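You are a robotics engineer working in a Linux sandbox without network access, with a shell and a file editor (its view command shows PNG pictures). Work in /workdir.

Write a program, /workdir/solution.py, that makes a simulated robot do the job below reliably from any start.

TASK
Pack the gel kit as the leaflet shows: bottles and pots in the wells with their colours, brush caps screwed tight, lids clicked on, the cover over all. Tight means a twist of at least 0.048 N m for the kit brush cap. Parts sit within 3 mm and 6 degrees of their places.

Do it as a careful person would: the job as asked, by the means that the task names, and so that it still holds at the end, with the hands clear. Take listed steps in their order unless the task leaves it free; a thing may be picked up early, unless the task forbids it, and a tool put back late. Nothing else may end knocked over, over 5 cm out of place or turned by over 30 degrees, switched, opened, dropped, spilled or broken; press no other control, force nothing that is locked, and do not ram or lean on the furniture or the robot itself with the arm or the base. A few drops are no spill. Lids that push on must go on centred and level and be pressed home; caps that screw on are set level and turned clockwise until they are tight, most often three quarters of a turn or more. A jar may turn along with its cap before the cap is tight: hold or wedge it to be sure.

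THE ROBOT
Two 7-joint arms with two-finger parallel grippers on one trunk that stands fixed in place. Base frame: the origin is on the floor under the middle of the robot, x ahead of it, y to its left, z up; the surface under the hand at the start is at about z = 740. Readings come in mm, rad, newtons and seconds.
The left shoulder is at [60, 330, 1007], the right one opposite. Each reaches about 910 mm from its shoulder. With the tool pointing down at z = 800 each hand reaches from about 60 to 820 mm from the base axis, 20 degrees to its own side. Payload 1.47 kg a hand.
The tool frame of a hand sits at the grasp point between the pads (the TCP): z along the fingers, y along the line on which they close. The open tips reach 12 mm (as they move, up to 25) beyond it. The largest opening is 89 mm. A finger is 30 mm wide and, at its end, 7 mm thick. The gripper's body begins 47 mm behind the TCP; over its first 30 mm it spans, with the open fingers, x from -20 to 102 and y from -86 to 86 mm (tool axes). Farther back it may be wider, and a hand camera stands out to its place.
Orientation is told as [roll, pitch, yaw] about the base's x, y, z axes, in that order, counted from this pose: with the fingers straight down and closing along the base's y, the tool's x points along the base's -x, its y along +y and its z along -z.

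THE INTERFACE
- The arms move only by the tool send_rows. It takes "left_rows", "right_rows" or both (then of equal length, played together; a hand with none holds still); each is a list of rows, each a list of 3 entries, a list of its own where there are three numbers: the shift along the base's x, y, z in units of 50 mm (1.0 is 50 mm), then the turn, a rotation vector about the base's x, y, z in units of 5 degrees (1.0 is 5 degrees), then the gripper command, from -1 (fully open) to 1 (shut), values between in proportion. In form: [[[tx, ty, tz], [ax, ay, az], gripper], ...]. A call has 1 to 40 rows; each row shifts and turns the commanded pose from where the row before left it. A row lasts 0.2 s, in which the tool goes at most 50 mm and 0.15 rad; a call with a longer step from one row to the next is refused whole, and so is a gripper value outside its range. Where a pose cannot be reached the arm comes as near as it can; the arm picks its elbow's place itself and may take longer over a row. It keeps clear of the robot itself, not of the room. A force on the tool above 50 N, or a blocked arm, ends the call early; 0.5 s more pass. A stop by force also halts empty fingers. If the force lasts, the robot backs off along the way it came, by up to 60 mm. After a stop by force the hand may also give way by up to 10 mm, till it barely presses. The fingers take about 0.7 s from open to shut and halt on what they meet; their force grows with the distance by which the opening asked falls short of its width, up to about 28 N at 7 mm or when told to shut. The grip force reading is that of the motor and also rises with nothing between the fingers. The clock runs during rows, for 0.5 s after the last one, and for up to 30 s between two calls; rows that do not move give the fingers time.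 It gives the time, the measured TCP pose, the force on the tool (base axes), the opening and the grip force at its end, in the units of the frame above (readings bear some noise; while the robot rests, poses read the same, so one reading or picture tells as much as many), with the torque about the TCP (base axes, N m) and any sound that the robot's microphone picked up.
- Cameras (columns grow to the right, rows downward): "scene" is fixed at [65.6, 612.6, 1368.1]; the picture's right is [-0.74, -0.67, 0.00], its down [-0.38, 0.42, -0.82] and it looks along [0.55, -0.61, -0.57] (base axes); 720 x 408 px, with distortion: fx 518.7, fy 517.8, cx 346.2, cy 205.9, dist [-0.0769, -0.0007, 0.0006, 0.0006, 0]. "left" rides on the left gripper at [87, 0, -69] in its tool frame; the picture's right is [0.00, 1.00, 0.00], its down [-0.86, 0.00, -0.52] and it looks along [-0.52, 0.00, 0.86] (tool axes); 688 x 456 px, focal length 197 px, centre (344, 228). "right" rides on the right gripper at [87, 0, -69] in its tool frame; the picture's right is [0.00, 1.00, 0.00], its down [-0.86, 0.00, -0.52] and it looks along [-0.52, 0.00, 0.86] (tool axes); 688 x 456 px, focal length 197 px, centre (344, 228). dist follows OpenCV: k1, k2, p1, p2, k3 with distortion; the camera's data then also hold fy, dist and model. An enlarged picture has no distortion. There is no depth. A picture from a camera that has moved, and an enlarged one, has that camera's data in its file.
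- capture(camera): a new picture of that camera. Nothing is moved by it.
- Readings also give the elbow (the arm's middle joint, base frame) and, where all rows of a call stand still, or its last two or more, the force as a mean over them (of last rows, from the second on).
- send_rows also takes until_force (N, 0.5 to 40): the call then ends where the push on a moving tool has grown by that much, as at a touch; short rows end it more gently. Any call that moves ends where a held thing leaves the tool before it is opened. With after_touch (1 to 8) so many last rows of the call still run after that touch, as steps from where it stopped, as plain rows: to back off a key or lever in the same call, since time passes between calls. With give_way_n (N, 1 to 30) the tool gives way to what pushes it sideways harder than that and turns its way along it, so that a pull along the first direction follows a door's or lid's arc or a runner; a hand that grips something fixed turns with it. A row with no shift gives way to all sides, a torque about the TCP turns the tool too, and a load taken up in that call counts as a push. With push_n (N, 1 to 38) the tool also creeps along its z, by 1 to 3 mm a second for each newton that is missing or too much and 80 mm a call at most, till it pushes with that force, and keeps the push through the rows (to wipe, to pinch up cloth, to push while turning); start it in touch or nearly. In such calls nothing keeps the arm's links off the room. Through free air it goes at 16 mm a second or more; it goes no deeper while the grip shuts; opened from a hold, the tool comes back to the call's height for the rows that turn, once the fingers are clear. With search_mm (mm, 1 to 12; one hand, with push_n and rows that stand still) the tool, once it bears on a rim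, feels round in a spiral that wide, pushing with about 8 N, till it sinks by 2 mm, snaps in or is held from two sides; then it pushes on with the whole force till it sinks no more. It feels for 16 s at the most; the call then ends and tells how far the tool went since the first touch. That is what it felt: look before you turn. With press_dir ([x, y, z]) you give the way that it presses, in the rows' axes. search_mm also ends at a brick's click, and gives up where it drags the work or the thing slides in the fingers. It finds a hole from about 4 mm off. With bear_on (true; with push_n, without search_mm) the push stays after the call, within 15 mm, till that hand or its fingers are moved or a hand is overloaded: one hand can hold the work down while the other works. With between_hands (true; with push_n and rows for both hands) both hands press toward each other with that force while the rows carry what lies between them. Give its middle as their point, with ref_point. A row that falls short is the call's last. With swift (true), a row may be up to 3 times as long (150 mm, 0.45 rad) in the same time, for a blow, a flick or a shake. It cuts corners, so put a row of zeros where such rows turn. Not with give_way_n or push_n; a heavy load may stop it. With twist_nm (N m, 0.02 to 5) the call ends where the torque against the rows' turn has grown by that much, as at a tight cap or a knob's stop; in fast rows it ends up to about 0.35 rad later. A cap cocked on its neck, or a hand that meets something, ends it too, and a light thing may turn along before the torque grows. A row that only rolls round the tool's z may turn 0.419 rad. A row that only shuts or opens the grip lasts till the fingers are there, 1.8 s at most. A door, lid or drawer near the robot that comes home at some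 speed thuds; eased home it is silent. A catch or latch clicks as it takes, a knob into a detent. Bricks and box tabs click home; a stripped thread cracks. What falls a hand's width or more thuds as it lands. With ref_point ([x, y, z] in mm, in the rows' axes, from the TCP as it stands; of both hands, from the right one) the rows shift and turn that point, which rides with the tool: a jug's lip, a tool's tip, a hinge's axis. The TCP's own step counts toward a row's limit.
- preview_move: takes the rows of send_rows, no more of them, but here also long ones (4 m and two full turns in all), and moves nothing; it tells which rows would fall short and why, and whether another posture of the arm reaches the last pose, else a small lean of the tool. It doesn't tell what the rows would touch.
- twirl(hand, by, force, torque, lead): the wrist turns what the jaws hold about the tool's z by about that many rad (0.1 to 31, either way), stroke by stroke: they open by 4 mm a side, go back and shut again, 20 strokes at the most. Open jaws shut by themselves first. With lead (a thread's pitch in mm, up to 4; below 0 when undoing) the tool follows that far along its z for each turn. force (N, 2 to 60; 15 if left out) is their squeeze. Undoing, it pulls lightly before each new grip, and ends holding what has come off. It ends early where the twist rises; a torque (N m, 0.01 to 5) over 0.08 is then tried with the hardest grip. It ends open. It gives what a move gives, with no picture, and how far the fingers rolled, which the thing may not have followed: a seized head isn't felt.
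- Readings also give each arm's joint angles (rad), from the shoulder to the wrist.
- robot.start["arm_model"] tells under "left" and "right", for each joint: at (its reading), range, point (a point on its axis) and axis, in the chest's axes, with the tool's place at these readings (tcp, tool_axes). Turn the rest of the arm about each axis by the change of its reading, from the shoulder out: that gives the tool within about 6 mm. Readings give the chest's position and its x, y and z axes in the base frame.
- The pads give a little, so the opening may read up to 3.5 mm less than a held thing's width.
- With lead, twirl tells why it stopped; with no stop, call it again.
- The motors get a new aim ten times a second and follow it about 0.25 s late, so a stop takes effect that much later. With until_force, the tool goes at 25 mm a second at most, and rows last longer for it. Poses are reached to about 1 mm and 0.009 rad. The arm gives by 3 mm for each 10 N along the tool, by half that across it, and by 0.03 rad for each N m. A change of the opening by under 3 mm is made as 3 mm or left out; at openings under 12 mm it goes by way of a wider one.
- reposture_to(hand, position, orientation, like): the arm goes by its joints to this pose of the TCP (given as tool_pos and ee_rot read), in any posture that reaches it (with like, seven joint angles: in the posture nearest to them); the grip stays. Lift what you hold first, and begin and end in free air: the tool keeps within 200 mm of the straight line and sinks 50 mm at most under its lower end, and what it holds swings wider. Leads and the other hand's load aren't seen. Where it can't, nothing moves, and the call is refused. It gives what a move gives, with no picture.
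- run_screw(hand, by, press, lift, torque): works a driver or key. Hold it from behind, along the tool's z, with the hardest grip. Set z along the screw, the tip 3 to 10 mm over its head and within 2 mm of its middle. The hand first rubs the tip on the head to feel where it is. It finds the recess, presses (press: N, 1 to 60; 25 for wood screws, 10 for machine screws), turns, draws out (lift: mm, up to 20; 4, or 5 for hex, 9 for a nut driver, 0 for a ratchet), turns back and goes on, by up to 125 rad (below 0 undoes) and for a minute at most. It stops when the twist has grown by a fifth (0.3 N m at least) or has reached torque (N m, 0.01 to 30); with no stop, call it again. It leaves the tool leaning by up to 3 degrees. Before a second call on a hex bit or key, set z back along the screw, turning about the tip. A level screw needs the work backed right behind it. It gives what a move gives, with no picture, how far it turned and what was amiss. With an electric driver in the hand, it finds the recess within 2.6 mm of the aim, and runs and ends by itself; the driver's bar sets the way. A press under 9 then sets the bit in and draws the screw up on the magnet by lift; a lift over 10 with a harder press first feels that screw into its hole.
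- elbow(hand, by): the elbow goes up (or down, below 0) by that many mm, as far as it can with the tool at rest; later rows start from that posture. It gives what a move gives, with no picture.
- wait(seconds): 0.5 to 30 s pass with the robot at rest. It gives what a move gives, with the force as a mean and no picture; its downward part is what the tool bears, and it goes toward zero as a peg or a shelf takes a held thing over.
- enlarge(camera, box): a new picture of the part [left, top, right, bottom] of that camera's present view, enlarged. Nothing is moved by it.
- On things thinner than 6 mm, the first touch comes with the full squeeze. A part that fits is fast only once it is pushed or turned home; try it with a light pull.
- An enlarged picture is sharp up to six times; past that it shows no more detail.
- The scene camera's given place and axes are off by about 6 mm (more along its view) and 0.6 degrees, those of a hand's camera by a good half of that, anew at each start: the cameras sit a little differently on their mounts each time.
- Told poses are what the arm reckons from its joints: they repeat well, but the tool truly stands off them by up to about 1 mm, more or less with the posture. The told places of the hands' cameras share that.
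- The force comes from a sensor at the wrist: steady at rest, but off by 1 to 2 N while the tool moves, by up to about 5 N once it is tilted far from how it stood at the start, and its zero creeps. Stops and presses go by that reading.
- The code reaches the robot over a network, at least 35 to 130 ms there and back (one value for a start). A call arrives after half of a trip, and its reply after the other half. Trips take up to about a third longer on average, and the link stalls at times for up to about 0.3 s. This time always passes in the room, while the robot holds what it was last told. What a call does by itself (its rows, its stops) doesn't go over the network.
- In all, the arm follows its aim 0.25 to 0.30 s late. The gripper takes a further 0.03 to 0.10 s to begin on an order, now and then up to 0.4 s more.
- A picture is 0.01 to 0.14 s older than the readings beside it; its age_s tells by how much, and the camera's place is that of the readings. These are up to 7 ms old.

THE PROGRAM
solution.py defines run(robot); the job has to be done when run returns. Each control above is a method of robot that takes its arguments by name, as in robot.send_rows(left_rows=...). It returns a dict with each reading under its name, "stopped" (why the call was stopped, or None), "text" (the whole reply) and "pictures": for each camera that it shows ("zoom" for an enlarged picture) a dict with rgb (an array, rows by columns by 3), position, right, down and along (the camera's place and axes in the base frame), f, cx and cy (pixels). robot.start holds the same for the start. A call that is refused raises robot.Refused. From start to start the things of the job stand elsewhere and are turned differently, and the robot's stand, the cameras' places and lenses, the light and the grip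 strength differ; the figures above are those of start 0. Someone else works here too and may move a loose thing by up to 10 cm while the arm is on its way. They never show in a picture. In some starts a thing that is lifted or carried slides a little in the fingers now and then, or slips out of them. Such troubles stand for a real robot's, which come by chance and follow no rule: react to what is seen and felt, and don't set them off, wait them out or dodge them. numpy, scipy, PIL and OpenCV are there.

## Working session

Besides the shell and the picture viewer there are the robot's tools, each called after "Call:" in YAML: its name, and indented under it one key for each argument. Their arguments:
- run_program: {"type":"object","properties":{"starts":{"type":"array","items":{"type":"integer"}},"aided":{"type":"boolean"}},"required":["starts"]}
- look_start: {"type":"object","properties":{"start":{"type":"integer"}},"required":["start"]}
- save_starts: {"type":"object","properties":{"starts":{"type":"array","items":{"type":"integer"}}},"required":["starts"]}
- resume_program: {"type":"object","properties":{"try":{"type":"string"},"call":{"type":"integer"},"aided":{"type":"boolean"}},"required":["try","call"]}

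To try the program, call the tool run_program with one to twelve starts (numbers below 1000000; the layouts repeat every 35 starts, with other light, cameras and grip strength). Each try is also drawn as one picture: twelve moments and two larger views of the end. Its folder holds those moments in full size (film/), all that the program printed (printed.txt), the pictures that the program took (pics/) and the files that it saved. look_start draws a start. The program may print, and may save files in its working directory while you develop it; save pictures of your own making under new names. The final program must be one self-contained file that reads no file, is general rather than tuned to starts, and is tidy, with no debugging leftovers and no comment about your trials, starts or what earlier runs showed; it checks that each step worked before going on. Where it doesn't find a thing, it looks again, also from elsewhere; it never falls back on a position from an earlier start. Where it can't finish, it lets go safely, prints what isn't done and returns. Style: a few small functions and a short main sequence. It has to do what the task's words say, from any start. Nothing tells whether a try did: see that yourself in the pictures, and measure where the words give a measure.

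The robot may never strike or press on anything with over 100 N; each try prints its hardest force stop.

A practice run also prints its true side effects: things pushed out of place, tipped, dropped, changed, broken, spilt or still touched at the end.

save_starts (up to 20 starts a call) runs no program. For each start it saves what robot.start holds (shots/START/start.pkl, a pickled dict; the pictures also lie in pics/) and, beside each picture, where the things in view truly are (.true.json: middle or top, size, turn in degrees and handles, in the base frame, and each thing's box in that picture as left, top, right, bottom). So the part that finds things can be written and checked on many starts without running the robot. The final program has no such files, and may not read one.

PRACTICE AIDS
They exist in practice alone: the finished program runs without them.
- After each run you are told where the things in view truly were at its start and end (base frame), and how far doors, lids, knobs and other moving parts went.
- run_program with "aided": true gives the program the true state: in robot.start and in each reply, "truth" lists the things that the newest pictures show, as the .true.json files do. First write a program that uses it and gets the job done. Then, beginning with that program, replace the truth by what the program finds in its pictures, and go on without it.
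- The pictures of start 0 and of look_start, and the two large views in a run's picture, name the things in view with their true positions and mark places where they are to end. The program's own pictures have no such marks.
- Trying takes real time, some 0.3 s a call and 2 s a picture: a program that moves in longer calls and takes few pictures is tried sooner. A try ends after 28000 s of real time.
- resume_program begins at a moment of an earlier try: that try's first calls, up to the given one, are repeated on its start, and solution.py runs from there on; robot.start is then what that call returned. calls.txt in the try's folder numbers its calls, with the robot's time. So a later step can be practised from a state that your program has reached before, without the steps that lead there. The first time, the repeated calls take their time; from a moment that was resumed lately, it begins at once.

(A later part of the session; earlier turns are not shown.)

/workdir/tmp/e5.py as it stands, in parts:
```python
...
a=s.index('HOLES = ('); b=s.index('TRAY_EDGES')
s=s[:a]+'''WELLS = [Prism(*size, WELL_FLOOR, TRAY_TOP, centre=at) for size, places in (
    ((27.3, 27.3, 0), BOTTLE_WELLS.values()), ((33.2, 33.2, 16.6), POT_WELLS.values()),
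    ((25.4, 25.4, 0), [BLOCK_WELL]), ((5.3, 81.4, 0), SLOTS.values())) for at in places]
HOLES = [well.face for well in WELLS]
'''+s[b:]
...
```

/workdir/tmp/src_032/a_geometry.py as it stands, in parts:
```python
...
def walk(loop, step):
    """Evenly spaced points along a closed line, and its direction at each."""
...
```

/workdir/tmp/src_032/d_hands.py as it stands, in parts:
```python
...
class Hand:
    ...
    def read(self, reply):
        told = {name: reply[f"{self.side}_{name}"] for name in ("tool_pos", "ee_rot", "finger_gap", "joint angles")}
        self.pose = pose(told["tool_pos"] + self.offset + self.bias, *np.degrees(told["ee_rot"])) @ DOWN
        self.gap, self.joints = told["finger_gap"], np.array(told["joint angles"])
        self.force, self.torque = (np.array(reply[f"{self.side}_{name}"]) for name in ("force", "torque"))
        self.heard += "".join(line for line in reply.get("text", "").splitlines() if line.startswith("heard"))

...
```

```bash
cd /workdir; cat src/f_find.py src/g_plan.py
```

```text
# ---------------------------------------------------------------- finding things

PRINT = 0.26


def find_tray(bench, hand):
    """Looks over the table from several places until the tray shows, and notes its rough pose."""
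    for ahead, aside in product((580, 460, 700), (0, 200, -200)):
        score, place = spot_tray(look(bench, [hand], np.array([ahead, aside, TABLE]), [(-60, 40 * hand.sign, 460)], 260))
        if score > 0.35:
            return bench.move_tray(place)
    raise Setback("the tray is nowhere to be seen")


def find_leaflet(bench, views):
    """The leaflet stands behind the tray and is the one tall thing that the hands have to keep off."""
    guesses = [bench.tray.pose @ pose((220, 0, 0), yaw=yaw) @ LEAFLET.stances[0][0] for yaw in range(-15, 16, 3)]
    place = search(views, bench.leaflet, guesses, 160, 10)[1]
    bench.leaflet.pose = adjust(views, LEAFLET, place, (20, 20, 0, 0, 0, 3), 12)[1]


def calibrate(bench, hand):
    """Learns how the camera sits on its mount from pictures of the tray, and gives the tray's pose as this arm has it.

    The unknowns are the tray's shift and yaw, the camera's shift and turn, and the arm's own error in each picture.
    """
    tray, middle = bench.tray.pose, bench.tray.middle
    views = [look(bench, [hand], middle, [apply(pose(yaw=hand.bearing(middle) + twist), (out, 0, up))], 100, twist)
             for twist, out, up in ((-90, 125, 195), (-45, 0, 240), (0, 125, 195), (45, 0, 240), (90, 125, 195))]

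    def place(view, values):
        camera = shifted(view.told, values[10:].reshape(-1, 3)[views.index(view)]) @ pose(values[4:7], *values[7:10])
        return view.camera @ inv(camera) @ tray @ pose(values[:3], yaw=values[3])

    values, share = refine(views, TRAY, place, (15, 15, 0.5, 3) + (3, 3, 6, 0.25, 0.25, 0.25) + (0.5,) * 15, 30)
    if share < 0.6:
        raise Setback("the tray's pictures don't agree")
    strip = apply(place(views[1], values), grid([-33], spaced(-85, 85, 5), [TRAY_TOP]))
    hand.white = [np.median(sample(tint, views[1].pixels(strip) / 2)) for tint in views[1].tint()[:2]]
    hand.mount_error = pose(values[4:7], *values[7:10])
    return tray @ pose((*values[:2], 0), yaw=values[3])


def align_hands(bench):
    """Calibrates both cameras, and corrects the arms' readings so that they agree on where the tray stands."""
    trays = []
    for hand in bench.hands:
        find_tray(bench, hand)
        trays.append(calibrate(bench, hand))
    bench.move_tray(moved(trays[0], *np.divide(difference(*trays), 2)))
    for hand, tray in zip(bench.hands, trays):
        hand.offset += difference(tray, bench.tray.pose)[0].clip(-2, 2)


def fit(views, thing, guess, reach, solids):
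    """Refines the pose of a thing that rests at a known height, which several pictures may see a little off: (merit, pose)."""
    share, place = adjust(views, thing.kind, guess, (3, 3, 0.5 * (len(views) > 1), 0, 0, 8), reach, solids)
    height = place[2, 3] - guess[2, 3]
    return share * search(views, thing, [place], 1, 1, solids)[0] / (1 + (height / 5) ** 4), raised(place, -height)


def turned(thing, yaws):
    centre = pose(thing.middle)
    return [centre @ pose(yaw=yaw) @ inv(centre) @ thing.pose for yaw in yaws]


def refind(views, thing, yaws, reach, step, solids=()):
    """The best fit of the thing where it was last seen, close by or within the reach: (merit, pose)."""
    nearby = [search(views, thing, turned(thing, yaws), *scope, solids)[1] for scope in ((reach / 5, step / 2), (reach, step))]
    return max((fit(views, thing, guess, step + 1, solids) for guess in (thing.pose, *nearby)), key=first)


def settle(views, thing, span, step, solids):
    """The best fit near a rough pose, for a thing with unlike ends also the other way round: (merit, pose)."""
    skews = np.array([-5, 0, 5] if span else [0]) * min(20 / thing.kind.size, 1)
    closer = [search(views, thing, turned(thing, way + skews), step, step / 2, solids)[1]
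              for way in ((0, 180) if span == 360 else (0,))]
    return max((fit(views, thing, guess, 1.2 * step, solids) for guess in closer), key=first)


def could_lie(bench, views, place, floor):
    """Whether that place is on the given floor, off the leaflet and in view."""
    off_leaflet = LEAFLET.pieces[0].distance(apply(inv(bench.leaflet.pose), place))
    return (150 < place[0] < 1000 and abs(place[1]) < 700 and bench.floor(place) == floor and off_leaflet > 20
            and any(view.shows(place[None], solids_of(bench.things()))[0] for view in views))


def sightings(bench, views, thing, upset):
    """Every place where the pictures may show such a thing: (merit, thing). An upset one may lie any way up, or in a seat."""
    kind, solids, step = thing.kind, solids_of(bench.things()), max(2.5, thing.kind.size / 20)
    ways = product(enumerate(kind.stances), (TABLE, TABLE + TRAY_TOP)) if upset else [((0, kind.stances[0]), TABLE)]
    for (rank, (stance, span)), floor in ways:
        middle = apply(stance, kind.pieces[0].middle)
        places = (place for place in blobs(views, thing, floor + middle[2]) if could_lie(bench, views, place, floor))
        for place in islice(places, 14 if floor == TABLE else 4):
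            near = [view for view in views if view.shows(place[None])[0]]
            guesses = [pose(place, yaw=yaw) @ pose(-middle) @ stance
                       for yaw in np.arange(0, max(span, 1), np.clip(300 / kind.size, 5, 15))]
            rough = replace(thing, pose=search(near, thing, guesses, max(5 * step, kind.size / 2), step, solids)[1])
            merit, found = settle(near, rough, span, step, solids)
            yield merit * (0.85 if rank else 1), Thing(kind, thing.colour, found)
    for seat in SEATS if upset else ():
        if seat.kind is kind and seat not in bench.done:
            merit, found = fit(views, thing, bench.tray.pose @ seat.pose, 2, solids)
            yield merit, Thing(kind, thing.colour, found)


def overlap(one, other):
    """Whether two things would stand in each other. One that sits on its mate does so by right."""
    if {one.kind, other.kind} in MATES and abs(one.middle[2] - other.middle[2]) > 7.5:
        return False
    return norm(one.middle - other.middle) < 0.6 * min(one.kind.size, other.kind.size) or any(
        b.kind.pieces[0].distance(apply(inv(b.pose) @ a.pose, a.kind.skin)).min() < -min(0.95 * b.kind.pieces[0].half.min(), 4)
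        for a, b in ((one, other), (other, one)))


def missing(bench):
    """How many things of each kind and colour are not known yet."""
    return Counter([seat.sort for seat in SEATS] + FIXTURES) - Counter(part.sort for part in bench.parts)


def is_free(bench, thing):
    return not any(overlap(thing, part) for part in bench.parts)


def identify(bench, found, least):
    """Adds the best set of sightings that don't overlap to the known parts."""
    for merit, thing in sorted(found, key=first, reverse=True):
        if merit > least and missing(bench)[thing.sort] and is_free(bench, thing):
            bench.parts.append(thing)


def sweep(bench):
    """Pictures of the whole table, from other places each time."""
    views, shift = [], 45 * np.array([np.sin(2 * bench.sweeps), np.sin(5 * bench.sweeps), 0])
    bench.sweeps += 1
    for hand in bench.hands:
        for ahead, aside in ((-150, 110), (20, 110), (190, 110), (190, 370), (20, 370), (-150, 370)):
            target = bench.tray.pose[:3, 3] + [ahead, aside * hand.sign, 0] + shift
            views.append(look(bench, [hand], target, [(0, 0, 420)], 190))
    return views


def first_survey(bench):
    """Finds the things as they were laid out."""
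    views = sweep(bench)
    find_leaflet(bench, views)
    overlook_wells(bench, views)
    identify(bench, [found for sort in missing(bench) for found in sightings(bench, views, Thing(*sort), False)], 0.12)
    if len(bench.parts) < 10:
        raise Setback("most of the kit is missing")
    bench.note_area()


def could_lean(bench, kind, where):
    """Whether a thing in that pose is near the table or the tray without standing in either."""
    skin = apply(inv(bench.tray.pose) @ where, kind.skin)
    walled_in = (TRAY.pieces[0].distance(skin) < -3) & np.all([well.distance(skin) > 3 for well in WELLS], 0)
    return -3 < skin[:, 2].min() < TRAY_TOP + 25 and not walled_in.any()


def tumbled(bench, views, thing):
    """Fits of a thing that may lean on something or sit in a well: (merit, thing)."""
    kind, solids = thing.kind, solids_of(bench.things())
    spins = [0] if len(kind.twins) > 8 else range(0, 180 if kind is BOARD else 90, 30)
    rough = [search(views, thing, [pose(thing.middle, 0, tilt, yaw) @ pose(-kind.pieces[0].middle, yaw=spin) for spin in spins],
                    10, 2, solids, np.eye(3)) for tilt, yaw in grid(range(0, 181, 20), range(0, 360, 20))]
    for _, place in sorted((found for found in rough if could_lean(bench, kind, found[1])), key=first)[-15:]:
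        guesses = [moved(place, (0, 0, 0), turn) for turn in grid(*[(-8, 0, 8)] * 3)]
        place = search(views, thing, guesses, 3, 1, solids, np.eye(3))[1]
        share, place = adjust(views, kind, place, (2, 2, 2, 6, 6, 6), 2, solids)
        if could_lean(bench, kind, place):
            yield 0.7 * share * search(views, thing, [place], 1, 1, solids)[0], replace(thing, pose=place)


def unevenness(view, lid):
    """How much the brightness varies over the lid's upper side: a closed top is even, a hollow has shadows."""
    spots = np.vstack([ring(2 * radius, 2 * radius, radius, 5.5) for radius in (6.1, 9, 12)]) + lid.middle
    return np.ptp(np.percentile(np.log(sample(view.image, view.pixels(spots)).mean(2) + 4), [10, 90]))


def overlook_wells(bench, views):
    """The rims of the wells look much like the parts that belong there."""
    for view in views:
        view.overlook([apply(bench.tray.pose, hole) for hole in HOLES])


def inspect(bench, thing):
    """Looks closely from both long sides at a thing that may lie any way up: (merit, thing)."""
    length = thing.pose[:3, thing.kind.pieces[0].half.argmax()]
    frame = pose(yaw=heading(length) if len(thing.kind.twins) < 8 or thing.kind is CAP else 0)
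    views = [look(bench, bench.hands, thing.middle, apply(frame, grid((-70, 0, 70), [side], [200])), thing.kind.size + 35)
             for side in (95, -95)]
    overlook_wells(bench, views)
    return best_sighting(bench, views, thing)


def best_sighting(bench, views, thing):
    """What close pictures tell of the thing's pose: (merit, thing). A lid's outline doesn't tell which side is up."""
    def best(found):
        return max([(0, thing)] + [(merit, other) for merit, other in found
                                   if norm(other.middle - thing.middle) < 30 and is_free(bench, other)], key=first)

    resting = best(sightings(bench, views, thing, True))
    merit, thing = best([resting, *(tumbled(bench, views, resting[1]) if thing.kind.grips and resting[0] < 0.2 else ())])
    if thing.kind is LID and abs(thing.pose[2, 2]) > 0.8:
        if (np.mean([unevenness(view, thing) for view in views]) > 0.35) == (thing.pose[2, 2] > 0):
            thing.pose = thing.pose @ inverted(11)
    return merit, thing


def recover(bench, views, sort, least):
    """Looks closely at the likeliest places of a missing thing, and adds what it finds to the known parts."""
    tried, found = [], []
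    for merit, thing in sorted(sightings(bench, views, Thing(*sort), True), key=first, reverse=True):
        if len(tried) < 3 and merit > least / 3 and is_free(bench, thing) and all(norm(thing.middle - at) > 25 for at in tried):
            tried.append(thing.middle)
            with suppress(Setback):
                merit, thing = inspect(bench, thing)
            found.append((merit, thing))
            identify(bench, found, 0.15)
            if not missing(bench)[sort]:
                return
    identify(bench, found, least)


def survey(bench, seat):
    """Looks over the table again, keeps what is still in place and searches for the rest, above all the seat's part."""
    for least in (0.12, 0.09, 0.06):
        views = sweep(bench)
        bench.move_tray(refind(views, bench.tray, range(-30, 31, 5), 110, 5)[1])
        overlook_wells(bench, views)
        doubted = [part for part in bench.parts if part.seat not in bench.done]
        bench.parts = [part for part in bench.parts if part.seat in bench.done]
        solids = solids_of(bench.things())
        for part in doubted:
            merit, place = fit(views, part, part.pose, 2.5, solids)
            if norm(place - part.pose) < 6:
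                identify(bench, [(merit, part)], 0.1)
        for sort in missing(bench):
            recover(bench, views, sort, least)
        if any(part.sort == seat.sort and part.seat not in bench.done for part in bench.parts):
            return


def confirm(bench, view, thing, reach=12):
    """Makes sure by a close picture that the thing is about where it was thought to be, and notes its exact pose."""
    solids = solids_of(bench.things(thing))
    round_upright = len(thing.kind.twins) > 8 and abs(thing.pose[2, 2]) > 0.99
    merit, place = refind([view], thing, [0] if round_upright else (0, -7, 7), reach, 1.5, solids)
    thing.pose = place
    reversed_merit = fit([view], thing, turned(thing, [180])[0], 2, solids)[0] if thing.kind in (CAP, BOTTLE) else 0
    if merit < 0.1 or reversed_merit > 1.2 * merit:
        raise Setback("a part is not where it was seen")


def label_signs(view, bottle, solids):
    """For each side of the bottle, how much fine print shows at the label's height; nan where that can't be seen."""
    signs = np.full(4, np.nan)
    for side, turn in enumerate(turns(4)):
        face = bottle.pose @ turn
        towards = apply(inv(face), view.eye) - [-13, 0, 19]
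        label = apply(face, grid([-13], range(-7, 8), range(14, 27)))
        if -towards[0] / norm(towards) > 0.2 and view.shows(label, solids).mean() > 0.9:
            patch = np.log(sample(view.image, view.pixels(label)).mean(2) + 4).reshape(15, -1)
            signs[side] = np.median(abs(cv2.Laplacian(patch, -1, ksize=3)[1:-1, 1:-1]))
    return signs


def find_label(bench, bottle):
    """Looks at the bottle's corners until the label shows or three sides are bare; turns its pose so the label is at -x."""
    signs = np.full(4, np.nan)
    for _ in range(4):
        unknown = np.isnan(signs)
        corners = [side for side in range(4) if unknown[side] or unknown[(side + 1) % 4]]
        eyes = [(bottle.pose @ turns(4)[side])[:3, :3] @ [-85, -85, 200] for side in corners]
        view = look(bench, bench.hands, bottle.middle, eyes, 45)
        confirm(bench, view, bottle)
        signs = np.fmax(signs, label_signs(view, bottle, solids_of(bench.things(bottle))))
        if (signs > PRINT).any() or np.isnan(signs).sum() <= 1:
            bottle.pose, bottle.label_known = bottle.pose @ turns(4)[np.nan_to_num(signs, nan=PRINT).argmax()], True
            return


# ---------------------------------------------------------------- planning

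PITCHES = (-35, -30, -20, -10, 0, 10, 20, 30, 35, 40, 45, 50, 55, 60)
PAD_SPOTS = grid(np.arange(-14, 15, 2), [0], np.arange(-14, 22))


@dataclass(eq=False)
class Plan:
    """A way to move a part: the grasp in the part's frame, the part's pose in the shut hand, and where it goes."""
    cost: float
    hand: Hand = None
    part: Thing = None
    grip: Grip = None
    grasp: np.ndarray = None
    hold: np.ndarray = None
    opening: float = 0.0
    seat: Seat = None
    goal: np.ndarray = None


def price(plan):
    return plan.cost


def hover(kind):
    """How far above its place a part is approached from."""
    return 100 if kind is COVER else 55


def pad_cover(grip, where, tool):
    """For each spot of the pads that could lie on the grip's middle, the share of the grip that the pads then cover."""
    zone = grid(*[np.linspace(-1, 1, 9 if half > 3 else 3) if half else [0] for half in grip.half])
    weights = 1 - (zone ** 2).sum(1) / 5
    x, _, z = ((zone * grip.half) @ where[:3, :3].T @ tool[:3, :3]).T
    across, _, deep = PAD_SPOTS.T
    covered = (abs(x + across[:, None]) < 14.5) & (abs(deep[:, None] - z - 18) < 17.5)
    share = covered @ weights / weights.sum() - 0.003 * abs(across) - 0.002 * abs(deep - 10)
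    return share * (across * grip.aside >= grip.aside ** 2)


def keeps_off(bench, kind, grip, places, tools):
    """For each pose and each spot of the pads, whether the fingertips stay clear of what the part stands on."""
    middles, ups = tools[:, :3, 3], tools[:, 2, :3]
    floors = np.maximum(bench.floor(middles), kind.foot(places) + grip.ledge)
    return ups @ (PAD_SPOTS * [-1, 0, 1]).T > (floors + grip.margin + 15 * abs(ups[:, 0]) - middles[:, 2])[:, None]


def proposals(bench, part, goals, choices):
    """Plans that the arms can reach, for goals (seat, pose, cost) and the chosen grips; room is not yet asked for."""
    kind, back = part.kind, inv(part.pose)
    places, extras = (np.array([goal[column] for goal in goals]) for column in (1, 2))
    for grip in [grip for grip in choices if abs(part.pose[2, :3] @ grip.axis) < 0.15]:
        axis, middle = part.pose[:3, :3] @ grip.axis, apply(part.pose, grip.middle)
        for pitch in PITCHES:
            level = tool_pose(middle, pitch, heading(axis) - 90)
            aligned = moved(level, (0, 0, 0), np.degrees(np.cross(level[:3, 1], axis)))
            placed = places @ back @ aligned
            able = np.flatnonzero((placed[:, 2, 2] < -0.3) & (abs(placed[:, 2, 1]) < 0.2))
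            merits = (pad_cover(grip, part.pose, aligned) * keeps_off(bench, kind, grip, part.pose[None], aligned[None])
                      * keeps_off(bench, kind, grip, places[able], placed[able]))
            spots = np.tile(pose(), (len(able), 1, 1))
            spots[:, :3, 3] = PAD_SPOTS[merits.argmax(1)] * [-1, 0, 1] - [0, 0, fingertip(grip.width)]
            costs = extras[able] + grip.cost + np.where(merits.max(1) > 0.15, 3 * (1 - merits.max(1)), np.inf)
            holds = inv(back @ aligned @ spots)
            for hand, skew in product(bench.hands, grip.skews if len(able) else ()):
                grasps = moved(aligned, (0, 0, 0), (0, 0, skew)) @ spots
                totals = costs + skew ** 2 / 90 + sum(hand.strain(raised(tools, hover(kind)))
                                                     for tools in (grasps, placed[able] @ spots))
                opening = min(grip.width + grip.spare + 1.1 * abs(skew), WIDE_OPEN)
                yield from (Plan(totals[row], hand, part, grip, back @ grasps[row], holds[row], opening, *goals[able[row]][:2])
                            for row in np.flatnonzero(totals < np.inf))


def released(grip):
    return min(grip.width + 9, WIDE_OPEN)


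def leaving(seat, goal, hold):
    """The tool's poses from setting a part down to letting it go."""
    return [goal @ pose((0, 0, -by)) @ inv(hold) for by in spaced(0, seat.drag, 10)]


def best_plan(bench, part, goals, ignore=None, choices=None):
    """The cheapest plan that has room at both ends; its cost is infinite if there is none."""
    obstacles, best, known = bench.obstacles(part, ignore), Plan(np.inf), {}

    def crowding(tool, opening):
        key = tool.round(1).tobytes(), opening
        if key not in known:
            room = hand_clearance(obstacles, tool, opening)
            known[key] = max(8 - room, 0) / 3 if room > MARGIN else np.inf
        return known[key]

    for plan in sorted(proposals(bench, part, goals, choices or part.kind.grips) if goals else (), key=price):
        if plan.cost >= best.cost:
            break
        plan.cost += crowding(part.pose @ plan.grasp, plan.opening)
        if plan.cost < best.cost:
            plan.cost += max(crowding(tool, released(plan.grip)) for tool in leaving(plan.seat, plan.goal, plan.hold))
            best = min(best, plan, key=price)
    return best


def seat_goals(bench, seats, cost=0):
    return [(seat, bench.tray.pose @ seat.pose @ twin, cost) for seat in seats for twin in seat.kind.twins]


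def free_spots(bench, part, count=4):
    """Clear places to set the part down: within the area that things were laid out in, and not behind the tray."""
    obstacles, size = bench.obstacles(part)[:, :2], norm(part.kind.skin[:, :2], axis=1).max()

    def drawback(spot):
        room, (ahead, aside) = norm(obstacles - spot, axis=1).min() - size, spot - bench.tray.middle[:2]
        usable = room > 30 and (ahead < 0 or abs(aside) > 150)
        return norm((spot - [450, 0]) * [1, 0.4]) + 4 * max(75 - room, 0) if usable else np.inf

    chosen, spots = [], grid(*(spaced(low + size, high, 25) for low, high in bench.area))
    for cost, *spot in sorted((drawback(spot), *spot) for spot in spots):
        if cost < np.inf and len(chosen) < count and all(norm(other - spot) > 90 for other in chosen):
            chosen.append(np.array(spot))
    return chosen


def rests(bench, part):
    """Ways to set the part down, as seats; one list for each free spot."""
    stances = [(stance, span) for stance, span in part.kind.stances if part.kind.foot(stance) < 1]
    places = [pose(yaw=yaw) @ pose(apply(stance, part.kind.pieces[0].middle) * [-1, -1, 0]) @ stance
              for stance, span in stances for yaw in range(0, 360 if span else 1, 30)]
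    return [[Seat("", part.kind, part.colour, inv(bench.tray.pose) @ pose((*spot, TABLE)) @ place, depth=0,
                  drag=20 if part.kind is LID and abs(place[2, 2]) < 0.5 else 0) for place in places]
            for spot in free_spots(bench, part)]


def direct_plan(bench, part, seat, ignore=None):
    """The best plan straight to the seat. A leaning part, or a bottle whose label has not been seen, has none."""
    if 0.05 < abs(part.pose[2, 2]) < 0.998 or part.kind is BOTTLE and not part.label_known:
        return Plan(np.inf)
    return best_plan(bench, part, seat_goals(bench, [seat]), ignore)


def detours(bench, part, seat):
    """Goals on free spots, each with the cost of going on from there to the seat in one move or in two."""
    goals = []
    for spot in rests(bench, part):
        there = {rest: replace(part, pose=bench.tray.pose @ rest.pose) for rest in spot}
        onward = {rest: 20 if part.kind is BOTTLE and not part.label_known and rest.pose[2, 2] > 0.9
                  else direct_plan(bench, there[rest], seat, part).cost + 2 for rest in spot}
        near = [goal for rest in spot if onward[rest] < np.inf for goal in seat_goals(bench, [rest], onward[rest])]
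        goals += near + [goal for rest in spot if onward[rest] == np.inf
                         for goal in seat_goals(bench, [rest], best_plan(bench, there[rest], near, part).cost + 8)]
    return goals


def makeshifts(kind):
    """Grips for tight places: by the ends, with the pads' edges and with the fingers barely open."""
    low, high = kind.skin[:, 2].min(), kind.skin[:, 2].max()
    ends = [Grip(np.array([0, 0, side]), high - low, (0, 0, (low + high) / 2), (3, 3, 0), 3, give=7) for side in (1, -1)]
    return [replace(grip, aside=aside, spare=spare, cost=grip.cost + abs(aside) / 4 + (12 - spare) / 3)
            for grip, aside, spare in product(kind.grips + ends, (0, -10, 10), (12, 5))]


def shift_plan(bench, part, ignore=None):
    """The cheapest plan that gets the part to a free spot, any way up."""
    goals = seat_goals(bench, chain(*rests(bench, part)[:2]))
    plan = best_plan(bench, part, goals, ignore)
    return plan if plan.hand else best_plan(bench, part, goals, ignore, makeshifts(part.kind))


def ways_out(bench, part):
    """Plans for a part that is hemmed in: to get it out, or else a loose neighbour that is in the way."""
    yield shift_plan(bench, part)
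    loose = [other for other in bench.parts if other is not part and other.kind.grips and not other.seat]
    for other in sorted(loose, key=lambda other: norm(other.middle - part.middle) - other.kind.size)[:3]:
        if shift_plan(bench, part, other).hand:
            yield shift_plan(bench, other)


def gets_shut_in(bench, part):
    """Whether the parts that go into the tray before this one would keep the hands from it."""
    turn = max(index for index, seat in enumerate(SEATS) if seat.sort == part.sort)
    later = copy(bench)
    later.parts = [seat.filled(bench.tray) for seat in SEATS[:turn]]
    later.parts += [other for other in bench.parts if other.sort in FIXTURES]
    here = Seat("", part.kind, part.colour, inv(bench.tray.pose) @ part.pose, depth=0)
    return not best_plan(later, part, [(here, part.pose, 0)]).hand


def precautions(bench):
    """Plans that bring forward, while the tray is still empty, what could not be reached later."""
    for part in bench.parts if not bench.done else ():
        if part.kind in (CAP, POT, LID, BLOCK) and not part.seat and gets_shut_in(bench, part):
            plan = shift_plan(bench, part)
            if plan.hand and not gets_shut_in(bench, replace(part, pose=plan.goal)):
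                yield plan


def plan_for(bench, parts, seat):
    """The best plan that takes one of the parts to the seat or, failing that, prepares for it."""
    plans = [Plan(np.inf)] + [direct_plan(bench, part, seat) for part in parts]
    if parts and min(plans, key=price).cost > 14:
        goals = detours(bench, parts[0], seat)
        plans += [best_plan(bench, part, goals) for part in parts]
    for plan in chain(precautions(bench), [min(plans, key=price)], *(ways_out(bench, part) for part in parts)):
        if plan.hand:
            return plan
    raise Setback("no part for it is in sight and in reach")
```

```bash
cd /workdir; cat src/h_job.py
```

```text
# ---------------------------------------------------------------- handling

TIGHT = 0.065
THREAD_PITCH = 2.5
WELL_TWIST = 4.5
BRUSH_IN = 18
NUDGES = [(1, 0), (-1, 0), (0, 1), (0, -1), (2, 0), (-2, 0), (1, 1), (-1, -1), (1, -1), (-1, 1),
          (3, 0), (-3, 0), (0, 2), (0, -2), (4, 0), (-4, 0), (5, 0), (-5, 0), (6, 0), (-6, 0)]
STANDOFF = 7


def pick(bench, plan):
    hand, part, lift = plan.hand, plan.part, hover(plan.part.kind)
    grasp, placed = part.pose @ plan.grasp, plan.goal @ inv(plan.hold)
    travel(bench, hand, raised(grasp, lift), grasp, raised(grasp, 110), raised(placed, 110), placed)
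    hand.grip(plan.opening)
    confirm(bench, hand.view(part.middle, part.kind.size + 22), part)
    grasp = part.pose @ plan.grasp
    if hand_clearance(bench.obstacles(part), grasp, plan.opening) < 1:
        raise Setback("there is no room for the fingers")
    hand.go(raised(grasp, lift))
    if hand.lower(lift, step=4):
        hand.awkward.append(grasp)
        raise Setback("the fingers met something")
    hand.grip(plan.grip.width - 8)
    if not -plan.grip.give < hand.gap - plan.grip.width < 2:
        raise Setback("the fingers did not close on the part")
    hand.load, hand.hold = part, plan.hold
    hand.go(raised(hand.pose, lift))


def check_hold(hand, view):
    """Measures how far the part has slid in the fingers, across the line of sight. The soft block shows squashed."""
    part, tool = hand.load, hand.pose
    squash = tool @ np.diag([1, hand.gap / 24 if part.kind is BLOCK else 1, 1, 1])
    x, _, z = apply(hand.hold, part.kind.pieces[0].middle) - MOUNT[:3, 3]
    axes, expected = (tool @ pose(pitch=heading((z, x))))[:3, :3], squash @ hand.hold
    near, far = (search([view], Thing(part.kind, "any"), [expected], reach, 0.5, plane=axes.T[:1])
                 for reach in (1.5, 13))
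    kept, slid = (adjust([view], part.kind, guess, (1.5, 1, 0.1, 0.3, 0.7, 0.3), 1.2, axes=axes)
                  for guess in (expected, far[1]))
    has_slid = slid[0] > kept[0] + 0.12 or part.kind is CAP and far[0] > 1.25 * near[0]
    by, turn = difference(expected, (slid if has_slid else kept)[1])
    part.pose = moved(tool @ hand.hold, by, turn)
    hand.hold = inv(tool) @ part.pose
    return abs(by @ axes[:, 0])


def check_tray(bench, view, solids):
    """Follows small moves of the tray. Gives its pose as this picture has it, height included."""
    share, place = adjust([view], TRAY, bench.tray.pose, (3, 3, 0.7, 0.1, 0.1, 0.7), 4, solids)
    if share < 0.4:
        raise Setback("the tray is not where it was seen")
    bench.move_tray(pose((*place[:2, 3], TABLE), yaw=heading(place[:, 0])))
    return place


def best_twin(bench, hand, seat, grip):
    """The seat's pose, in the tray's frame, that is easiest to reach with the part as it is held."""
    obstacles = bench.obstacles(hand.load)

    def cost(twin):
        tools = leaving(seat, bench.tray.pose @ seat.pose @ twin, hand.hold)
        strain = hand.strain(raised(tools[0], hover(seat.kind)))
        room = min(hand_clearance(obstacles, tool, released(grip)) for tool in tools) if strain < np.inf else 0
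        return strain + max(8 - room, 0) / 3 if room > 0.5 else np.inf

    least, twin = min(((cost(twin), twin) for twin in seat.kind.twins), key=first)
    if least == np.inf:
        raise Setback("the part can't be put there as it is held")
    return seat.pose @ twin


def line_up(bench, hand, seat, goal):
    """Brings the held part close above its seat, by pictures that show both."""
    for _ in range(4):
        view = hand.view((hand.pose @ hand.hold)[:3, 3] if seat.kind is not COVER else hand.pose[:3, 3], 55)
        overlook_wells(bench, [view])
        if check_hold(hand, view) > 2 and seat in CAP_SEATS + LID_SEATS:
            raise Slide("the part has slid in the fingers")
        tray = check_tray(bench, view, solids_of(bench.things(bench.tray))) if seat.depth else bench.tray.pose
        aim = raised(tray @ goal @ inv(hand.hold), seat.depth + STANDOFF)
        by, turn = difference(hand.load.pose, aim @ hand.hold)
        hand.go(aim)
        if norm(by[:2]) < 0.8 and norm(turn) < 1 and abs(by[2]) < 3 or not seat.depth:
            return


def sink(hand, lowest):
    """Lowers the part until it bears firmly, easing it past bevels and walls that rub. Gives the hand's height then."""
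    rest = hand.force
    for _ in range(6):
        if not hand.lower(hand.pose[2, 3] - lowest, step=1.2, force=2):
            raise Setback("the part found nothing to rest on")
        if any(hand.push(rest, 0.8) > 4 for _ in range(7)):
            break
    return hand.pose[2, 3]


def nudge(hand, middle, offset, lift):
    """Lifts the hand and takes it to one side of the middle, the first figure being the way a part can slide in it."""
    above = raised(hand.pose, lift)
    aside = shifted(middle, 1.2 * pose(yaw=hand.angles(middle)[2])[:3, :2] @ offset)
    hand.go(above, raised(aside, above[2, 3] - aside[2, 3]))


def ease_on(hand, seat, seated):
    """With its brush in the bottle a cap may have caught the thread, so it is wiggled but never lifted off."""
    middle = hand.pose
    for offset in NUDGES[:4]:
        nudge(hand, middle, offset, 4)
        if sink(hand, seated - 10) - seated < seat.play:
            return


def insert(hand, seat):
    """Lowers the part into its seat, and tries to the sides where it stops short."""
    top, seated = hand.pose, hand.pose[2, 3] - seat.depth - STANDOFF
    for offset in [None] + NUDGES if seat.depth else [None]:
        if offset:
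            nudge(hand, top, offset, min(top[2, 3] - hand.pose[2, 3], 7 if norm(offset) < 2.5 else np.inf))
        short = sink(hand, seated - 10) - seated
        if short < seat.play:
            return
        if seat in CAP_SEATS and short < BRUSH_IN:
            return ease_on(hand, seat, seated)
        if short > seat.depth + 4.5:
            break
    raise Setback("the part does not go in")


def topple(hand, drag):
    """Drags a lid's edge over the table until it tilts in the fingers; let go, it falls on its open side."""
    way, hand.load = hand.load.pose[:3, 2] * [-1, -1, 0], None
    hand.follow([hand.pose] + [shifted(hand.pose, way * by - [0, 0, 2]) for by in spaced(0, drag, 2.3)])


def put(bench, hand, seat, grip):
    """Sets the held part into a seat or on a free spot, lets go and checks that it stays there."""
    part, goal = hand.load, best_twin(bench, hand, seat, grip)
    placed = bench.tray.pose @ goal @ inv(hand.hold)
    travel(bench, hand, raised(placed, seat.depth + 18), placed)
    line_up(bench, hand, seat, goal)
    insert(hand, seat)
    if seat.drag:
        topple(hand, seat.drag)
    hand.grip(released(grip))
    part.pose = bench.tray.pose @ goal
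    hand.go(raised(hand.pose, hover(part.kind)))
    if seat.drag:
        raise Setback("the lid was turned over and has to be found again")
    if seat not in CAP_SEATS + LID_SEATS:
        confirm(bench, hand.view(part.middle, part.kind.size + 22), part, 3 if seat.depth else 8)
    if seat.depth and norm(part.pose - bench.tray.pose @ goal) > 4:
        raise Setback("the part does not sit in its place")
    part.seat, bench.screwed[seat] = seat if seat.depth else None, 0


def best_arc(bench, cap, opening):
    """The hand and the clockwise stroke, as tool poses, that turn the cap best."""
    top, obstacles = apply(cap.pose, (0, 0, 41)), bench.obstacles(cap)
    best = np.inf, None, None
    for hand, pitch, half in product(bench.hands, range(0, 31, 5), (90, 60, 40, 25)):
        arc = [tool_pose(top, pitch, hand.bearing(top) + 180 + twist) for twist in spaced(-half, half, 5)[::-1]]
        cost = max(hand.strain(raised(tool, 25)) for tool in arc) + pitch / 5 + 90 / half
        if cost < best[0] and all(hand_clearance(obstacles, tool, opening) > MARGIN for tool in arc[::4]):
            best = cost, hand, arc
    if best[0] == np.inf:
        raise Setback("no hand can turn the cap")
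    return best[1:]


def is_tight(hand, rest):
    """Twists on in small steps and tells whether the cap withstands a tight cap's torque with the hand at rest."""
    for _ in range(6):
        twisted = moved(hand.pose, (0, 0, 0), (0, 0, -3))
        hand.follow([hand.pose, twisted, twisted, twisted])
        if hand.torque[2] - rest > TIGHT:
            return True
    return False


def reach_for(bench, hand, tool, opening):
    """Takes the hand to that pose over the tray, from above and after a last look at the tray."""
    travel(bench, hand, raised(tool, 35), tool)
    hand.grip(opening)
    before = bench.tray.pose
    check_tray(bench, hand.view(tool[:3, 3] - [0, 0, 50], 70), solids_of(bench.things(bench.tray)))
    hand.go(raised(bench.tray.pose @ inv(before) @ tool, 35))
    if hand.lower(35, step=4):
        raise Setback("the fingers met something")


def screw(bench, cap):
    """Turns the cap clockwise, stroke by stroke, and tells whether it got tight. A cocked cap is set on anew."""
    opening = 29
    hand, arc = best_arc(bench, cap, opening)
    reach_for(bench, hand, arc[0], opening)
    start, stroke = hand.pose, [raised(tool, -THREAD_PITCH * 5 * step / 360) for step, tool in enumerate(arc)]
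    tight = False
    for _ in range(1200 // (5 * len(arc))):
        hand.grip(9)
        if not 13 < hand.gap < 19:
            raise Setback("the cap is not between the fingers")
        rest = hand.torque[2]
        stuck = not hand.follow(stroke, twist_nm=TIGHT) and is_tight(hand, rest)
        angle = bench.screwed[cap.seat] + hand.angles(start)[2] - hand.angles(hand.pose)[2]
        tight = stuck and angle > 150
        if tight:
            hand.follow([hand.pose, moved(hand.pose, (0, 0, 0), (0, 0, WELL_TWIST))])
            break
        if stuck:
            hand.go(start, raised(start, 6))
            hand.lower(7)
        else:
            bench.screwed[cap.seat] = angle
        hand.grip(opening)
        hand.go(start)
    hand.grip(opening)
    hand.follow(hand.path(hand.pose, raised(hand.pose, 40)))
    return tight


def press(bench, lid):
    """Presses on the middle of the lid with the fingertips, and tells whether it snapped home."""
    top, opening = apply(lid.pose, (0, 0, 11)), 14

    def options():
        for hand, pitch, twist in product(bench.hands, range(0, 31, 5), range(-90, 91, 30)):
            tips = tool_pose(top, pitch, hand.bearing(top) + 180 + twist)
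            yield hand, raised(tips @ pose((15 * (pitch > 0), 0, -fingertip(opening))), 10), pitch / 3

    hand, tool = easiest(bench, options(), opening)
    reach_for(bench, hand, tool, opening)
    hand.heard, rest = "", hand.force
    on_neck = hand.lower(14) and tool[2, 3] - hand.pose[2, 3] > 5.5
    for _ in range(30 if on_neck else 0):
        if hand.push(rest, 2) > 44 or "snap" in hand.heard:
            break
    hand.follow(hand.path(hand.pose, raised(tool, 40)))
    return "snap" in hand.heard


# ---------------------------------------------------------------- the job

def deliver(bench, seat):
    """Takes a fitting part to the seat, or to a free spot if it needs another grasp. One lying on the tray comes first."""
    parts = [part for part in bench.parts if part.sort == seat.sort and not part.seat]
    parts = [part for part in parts if bench.floor(part.middle) > TABLE] or parts
    if seat.kind is BOTTLE and parts and parts[0].pose[2, 2] > 0.9 and not parts[0].label_known:
        find_label(bench, parts[0])
    carry(bench, plan_for(bench, parts, seat))


def carry(bench, plan):
    """Carries out a plan. If that fails, the part is set down, or else counts as lost."""
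    try:
        pick(bench, plan)
        put(bench, plan.hand, plan.seat, plan.grip)
    except Setback as setback:
        if not set_down(bench, plan):
            bench.parts.remove(plan.part)
        elif isinstance(setback, Slide):
            return print(f"Set down to be taken anew: {setback}")
        raise


def set_down(bench, plan):
    """Sets a part that is still held on a free spot of the table; tells whether it stands there."""
    for rest in chain(*rests(bench, plan.part)):
        if plan.hand.load:
            with suppress(Setback):
                put(bench, plan.hand, rest, plan.grip)
                return True
    return False


def clear_hands(bench):
    """Lets go of everything, with a held part resting on what is below it, and parks the hands."""
    for hand in bench.hands:
        with suppress(Setback):
            if hand.load:
                hand.lower(hand.pose[2, 3] - TABLE, step=3)
        if hand.gap < WIDE_OPEN - 10:
            hand.grip(hand.gap + 8)
        hand.load = None
        with suppress(Setback):
            park(bench, hand)


def get_ready(bench):
    """Finds the tray, calibrates both cameras on it and finds the parts."""
    for hand in bench.hands:
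        hand.unwind()
        park(bench, hand)
    for _ in range(4):
        try:
            align_hands(bench)
            return first_survey(bench)
        except Setback as setback:
            print(f"Looking again: {setback}")
    raise Setback("the table can't be made out")


def fasten(bench, part):
    """Screws a cap tight or clicks a lid on. One that does not take counts as lost, to be found and set on anew."""
    if part.kind in (CAP, LID) and not (screw if part.kind is CAP else press)(bench, part):
        bench.parts.remove(part)
        raise Setback("it did not take")


def pack(bench, seat):
    """Fills the seat and fastens its part. After a setback it looks over the table anew and tries again."""
    unsure = bool(set(missing(bench)) - set(FIXTURES)) and not bench.done
    for _ in range(20):
        try:
            if unsure:
                clear_hands(bench)
                survey(bench, seat)
            unsure, seated = False, [part for part in bench.parts if part.seat is seat]
            if seated:
                fasten(bench, seated[0])
                return bench.done.append(seat)
            deliver(bench, seat)
        except Setback as setback:
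            print(f"{seat.name}: {setback}")
            unsure = True
    raise Setback("too many setbacks")


def run(robot):
    bench = Bench(robot)
    try:
        get_ready(bench)
        for seat in SEATS:
            pack(bench, seat)
    except (Setback, robot.Refused) as reason:
        print(f"Gave up: {reason}")
    clear_hands(bench)
    undone = [seat.name for seat in SEATS if seat not in bench.done]
    print("Not done: " + ", ".join(undone) if undone else "The kit is packed.")
```

```bash
cd /workdir; cat dev/hook.py; awk 'length>120 {print FILENAME": "FNR": "length}' src/*.py | wc -l; awk 'length>120 {print FILENAME": "FNR": "length}' src/*.py; cat src/*.py > /tmp/all.py; python - <<'E'
import ast,re,collections
s=open('/tmp/all.py').read()
t=ast.parse(s)
names=[]
for n in ast.walk(t):
    if isinstance(n,(ast.FunctionDef,ast.ClassDef)): names.append(n.name)
    if isinstance(n,ast.ImportFrom): names+= [a.name for a in n.names]
for n in t.body:
    if isinstance(n,ast.Assign):
        for x in ast.walk(n.targets[0]):
            if isinstance(x,ast.Name): names.append(x.id)
for n in set(names):
    if len(re.findall(r'\b'+n+r'\b',s))<2: print('unused',n)
E
```

```text
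# ================================================================ development logging (not in the final program)
import pickle as _pickle, time as _time, traceback as _tb
_KN={globals()[n]:n.lower() for n in 'BOTTLE CAP POT LID BLOCK BOARD COVER RACK REST LEAFLET TRAY'.split()}
class _D: log=None; n=0; truth=None; views={}; events=[]; quiet=0; clock=0; bench=None; peak=0
def _f(v,n=1): return '('+' '.join('%.*f'%(n,x) for x in np.ravel(v))+')'
def _L(*a): print(*a,file=_D.log,flush=True)
def _P(T):
    tilt=np.degrees(np.arccos(np.clip(T[2,2],-1,1)))
    return _f(T[:3,3])+' y%.1f t%.1f'%(heading(T[:,2]) if 45<tilt<135 else heading(T[:,0]),tilt)
def _N(t): return t.colour+' '+_KN[t.kind]
def _T(t):
    if not _D.truth: return ''
    mid=apply(t.pose,(t.kind.skin.min(0)+t.kind.skin.max(0))/2)
    k=min(_D.truth,key=lambda k:norm(mid-k['centre'])); e=mid-k['centre']
    return ' | truth %s err %s yaw %s tilt %s'%(k['name'],_f(e),k['yaw'],k['tilt']) if norm(e)<25 else ' | no truth near'
_KNOWN=('tool_pos','ee_rot','_force','mean force','_torque','finger_gap','joint angles','_elbow','chest ','clock','joints allow','truth','picture')
class _Robot:
    def __init__(s,r): s.r=r; s.start=r.start; s.Refused=r.Refused
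    def __getattr__(s,name):
        def call(**k):
            _D.n+=1
            try: r=getattr(s.r,name)(**k)
            except s.r.Refused as e: _L('  #%d %s REFUSED %s'%(_D.n,name,e)); raise
            _D.clock=r.get('clock',_D.clock)
            if name in('enlarge','capture'): _D.truth=r.get('truth'); return r
            ex=[l.split('; the commanded pose now')[0].replace('the force on the tool changed by as much as was asked','touch')[:330] for l in r['text'].split('\n') if l and not any(x in l.split(':')[0] for x in _KNOWN)]
            side='left' if 'left_rows' in k or k.get('hand')=='left' else 'right'
            if name=='preview_move':
                if 'fall short' in r['text']: _L('  #%d preview'%_D.n,side,r['text'][:300])
                return r
            _L('  #%d t%.0f %s %s%s'%(_D.n,_D.clock,side[0],name if name!='send_rows' else len(k[side+'_rows']),''.join(' '+x[0] for x in k if x in('until_force','twist_nm'))),_f(r[side+'_tool_pos']),_f(np.degrees(r[side+'_ee_rot'])),'F',_f(r[side+'_force']),'T',_f(r[side+'_torque'],3),'gap',r[side+'_finger_gap'],'q',_f(np.degrees(r[side+'_joint angles']),0),*ex)
            return r
        return call
def _wrap(name,before=None,after=None,quiet=False):
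    f=globals()[name]
    def g(*a,**k):
        if before and not _D.quiet: _L(name,before(*a,**k))
        _D.quiet+=quiet; t=_time.time()
        try: r=f(*a,**k)
        except Setback as e:
            _L('!! %s: %s'%(name,e)); raise
        finally: _D.quiet-=quiet
        if after and not _D.quiet: _L(name,after(r,*a,**k),*(['%.1fs'%(_time.time()-t)] if quiet else []))
        return r
    globals()[name]=g
_view=Hand.view
def _v(self,target,half):
    v=_view(self,target,half); v.id=_D.n
    _D.views[v.id]=dict(side=self.side,offset=self.offset.copy(),mount=self.mount_error,white=self.white,tool=self.pose,gap=self.gap,truth=_D.truth,things=[(_KN[t.kind],t.colour,t.pose,t.seat and t.seat.name) for t in _D.bench.things()],load=self.load and _KN[self.load.kind],hold=self.hold)
    _L('  #%d view'%v.id,self.side[0],_f(self.pose[:3,3],2),_f(self.angles(self.pose)),'bend %.2f slack %.0f'%(self.bend(self.pose),self.slack(self.pose))); return v
Hand.view=_v
_bi=Bench.__init__
def _b(self,robot): _bi(self,robot); _D.bench=self
Bench.__init__=_b
def _ev(tag,views,kind,guess,result,score):
    _D.events.append(dict(tag=tag,views=[v.id for v in views],kind=_KN[kind],guess=guess,pose=result,score=score))
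    return '%s %.2f moved %s %s'%(_KN[kind],score,_f(difference(guess,result)[0],2),_f(difference(guess,result)[1]))
_wrap('adjust',after=lambda r,views,kind,guess,spread,*a,**k:('~' if spread[4]>=3 else '')+_ev('adjust',views,kind,guess,r[1],r[0]))
_wrap('refind',after=lambda r,views,thing,*a:_ev('settle',views,thing.kind,thing.pose,r[1],r[0]),quiet=True)
_wrap('spot_tray',after=lambda r,v:'%.2f %s'%(r[0],_P(r[1])))
_wrap('calibrate',after=lambda r,b,h:'%s %s %s white %s tray %s'%(h.side,_f(h.mount_error[:3,3]),_f(difference(np.eye(4),h.mount_error)[1],2),_f(h.white,2),_P(r)))
_wrap('find_leaflet',after=lambda r,b,v:_P(b.leaflet.pose),quiet=True)
def _swept(r,b): _D.swept=[v.id for v in r]; return ''
_wrap('sweep',after=_swept)
_sg=sightings
def sightings(*a):
    _D.quiet+=1
    try: return list(_sg(*a))
    finally: _D.quiet-=1
_M={}
_idf=identify
def identify(b,found,least):
    _M.update({t:x for x,t in found}); return _idf(b,found,least)
def _ident(r,b,*a):
    _D.events.append(dict(tag='identify',views=_D.swept,done=[s.name for s in b.done],things=[(_KN[t.kind],t.colour,t.pose,t.seat and t.seat.name) for t in b.things()]))
    _D.truth=[t for i in _D.swept for t in _D.views[i]['truth'] or []]
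    return 'missing '+str([c+' '+_KN[k] for k,c in missing(b)])+''.join('\n    %.2f %s %s%s%s'%(_M[t],_N(t),_P(t.pose),_T(t),' SEATED' if t.seat else '') for t in b.parts if t.seat not in b.done)
_wrap('first_survey',after=_ident); _wrap('survey',after=_ident)
_wrap('fit',quiet=True)
def _insp(r,b,t):
    ids=sorted(_D.views)[-2:]; _D.truth=[x for i in ids for x in _D.views[i]['truth'] or []]
    _D.events.append(dict(tag='settle',views=ids,kind=_KN[t.kind],colour=t.colour,guess=t.pose,pose=r[1].pose,score=r[0],inspect=True))
    return '%s %s from %s: %.2f %s%s'%(ids,_N(t),_P(t.pose),r[0],_P(r[1].pose),_T(r[1]))
_wrap('inspect',after=_insp)
_wrap('confirm',after=lambda r,b,v,t,*a:_N(t)+' '+_P(t.pose)+_T(t))
_wrap('label_signs',after=lambda r,*a:_f(r,2))
_wrap('find_label',after=lambda r,b,t:_N(t)+' '+_P(t.pose)+_T(t))
def _plan(p,b,parts,seat):
    part=p.part
    g=part.pose@p.grasp
    return '%s %.1f %s grasp %s %s open %.0f hold %s -> %s'%(_N(part),p.cost,p.hand.side,_f(g[:3,3]),_f(p.hand.angles(g),0),p.opening,_f(p.hold[:3,3]),p.seat.name or 'spot '+_P(b.tray.pose@p.seat.pose))
_wrap('plan_for',after=_plan,quiet=True)
def _hold(r,h,v):
    return ('SLID ' if r>2 else '')+_f(h.hold[:3,3],2)+' at '+_P(h.load.pose)+_T(h.load)
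_wrap('check_hold',after=_hold)
_wrap('check_tray',after=lambda r,*a:_P(r))
_wrap('deliver',before=lambda b,s:'==== '+s.name+' t%.0f call %d'%(_D.clock,_D.n))
for _n in 'pick put insert screw press survey set_down'.split(): _wrap(_n,before=lambda *a,**k:'')
_sk=sink
def sink(h,low):
    n=_D.n; z=_sk(h,low); _L('sink gap %.1f calls %d'%(z-low-10,_D.n-n)); return z
_wrap('fasten',after=lambda r,b,t:_N(t)+' done')
_wrap('travel'); _wrap('look')
_run=run
def run(robot):
    _D.log=open('log.txt','w'); t=_time.time(); c=_time.process_time()
    try: globals().get('_main',_run)(_Robot(robot))
    except Exception: _L(_tb.format_exc()); print(_tb.format_exc()[-700:])
    finally: _pickle.dump(dict(views=_D.views,events=_D.events),open('trace.pkl','wb'))
    print('clock %.0f wall %.0f cpu %.0f calls %d'%(_D.clock,_time.time()-t,_time.process_time()-c,_D.n))
26
src/b_kit.py: 143: 121
src/b_kit.py: 147: 123
src/b_kit.py: 149: 126
src/c_vision.py: 59: 123
src/c_vision.py: 64: 125
src/c_vision.py: 99: 123
src/c_vision.py: 139: 121
src/d_hands.py: 29: 122
src/d_hands.py: 102: 122
src/d_hands.py: 153: 121
src/e_routes.py: 20: 124
src/e_routes.py: 113: 123
src/e_routes.py: 115: 122
src/f_find.py: 11: 121
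src/f_find.py: 58: 127
src/f_find.py: 71: 127
src/f_find.py: 91: 126
src/f_find.py: 115: 127
src/f_find.py: 168: 128
src/f_find.py: 194: 122
src/f_find.py: 207: 121
src/f_find.py: 218: 128
src/f_find.py: 273: 124
src/g_plan.py: 72: 127
src/g_plan.py: 159: 121
src/h_job.py: 249: 123
unused __post_init__
unused run
```

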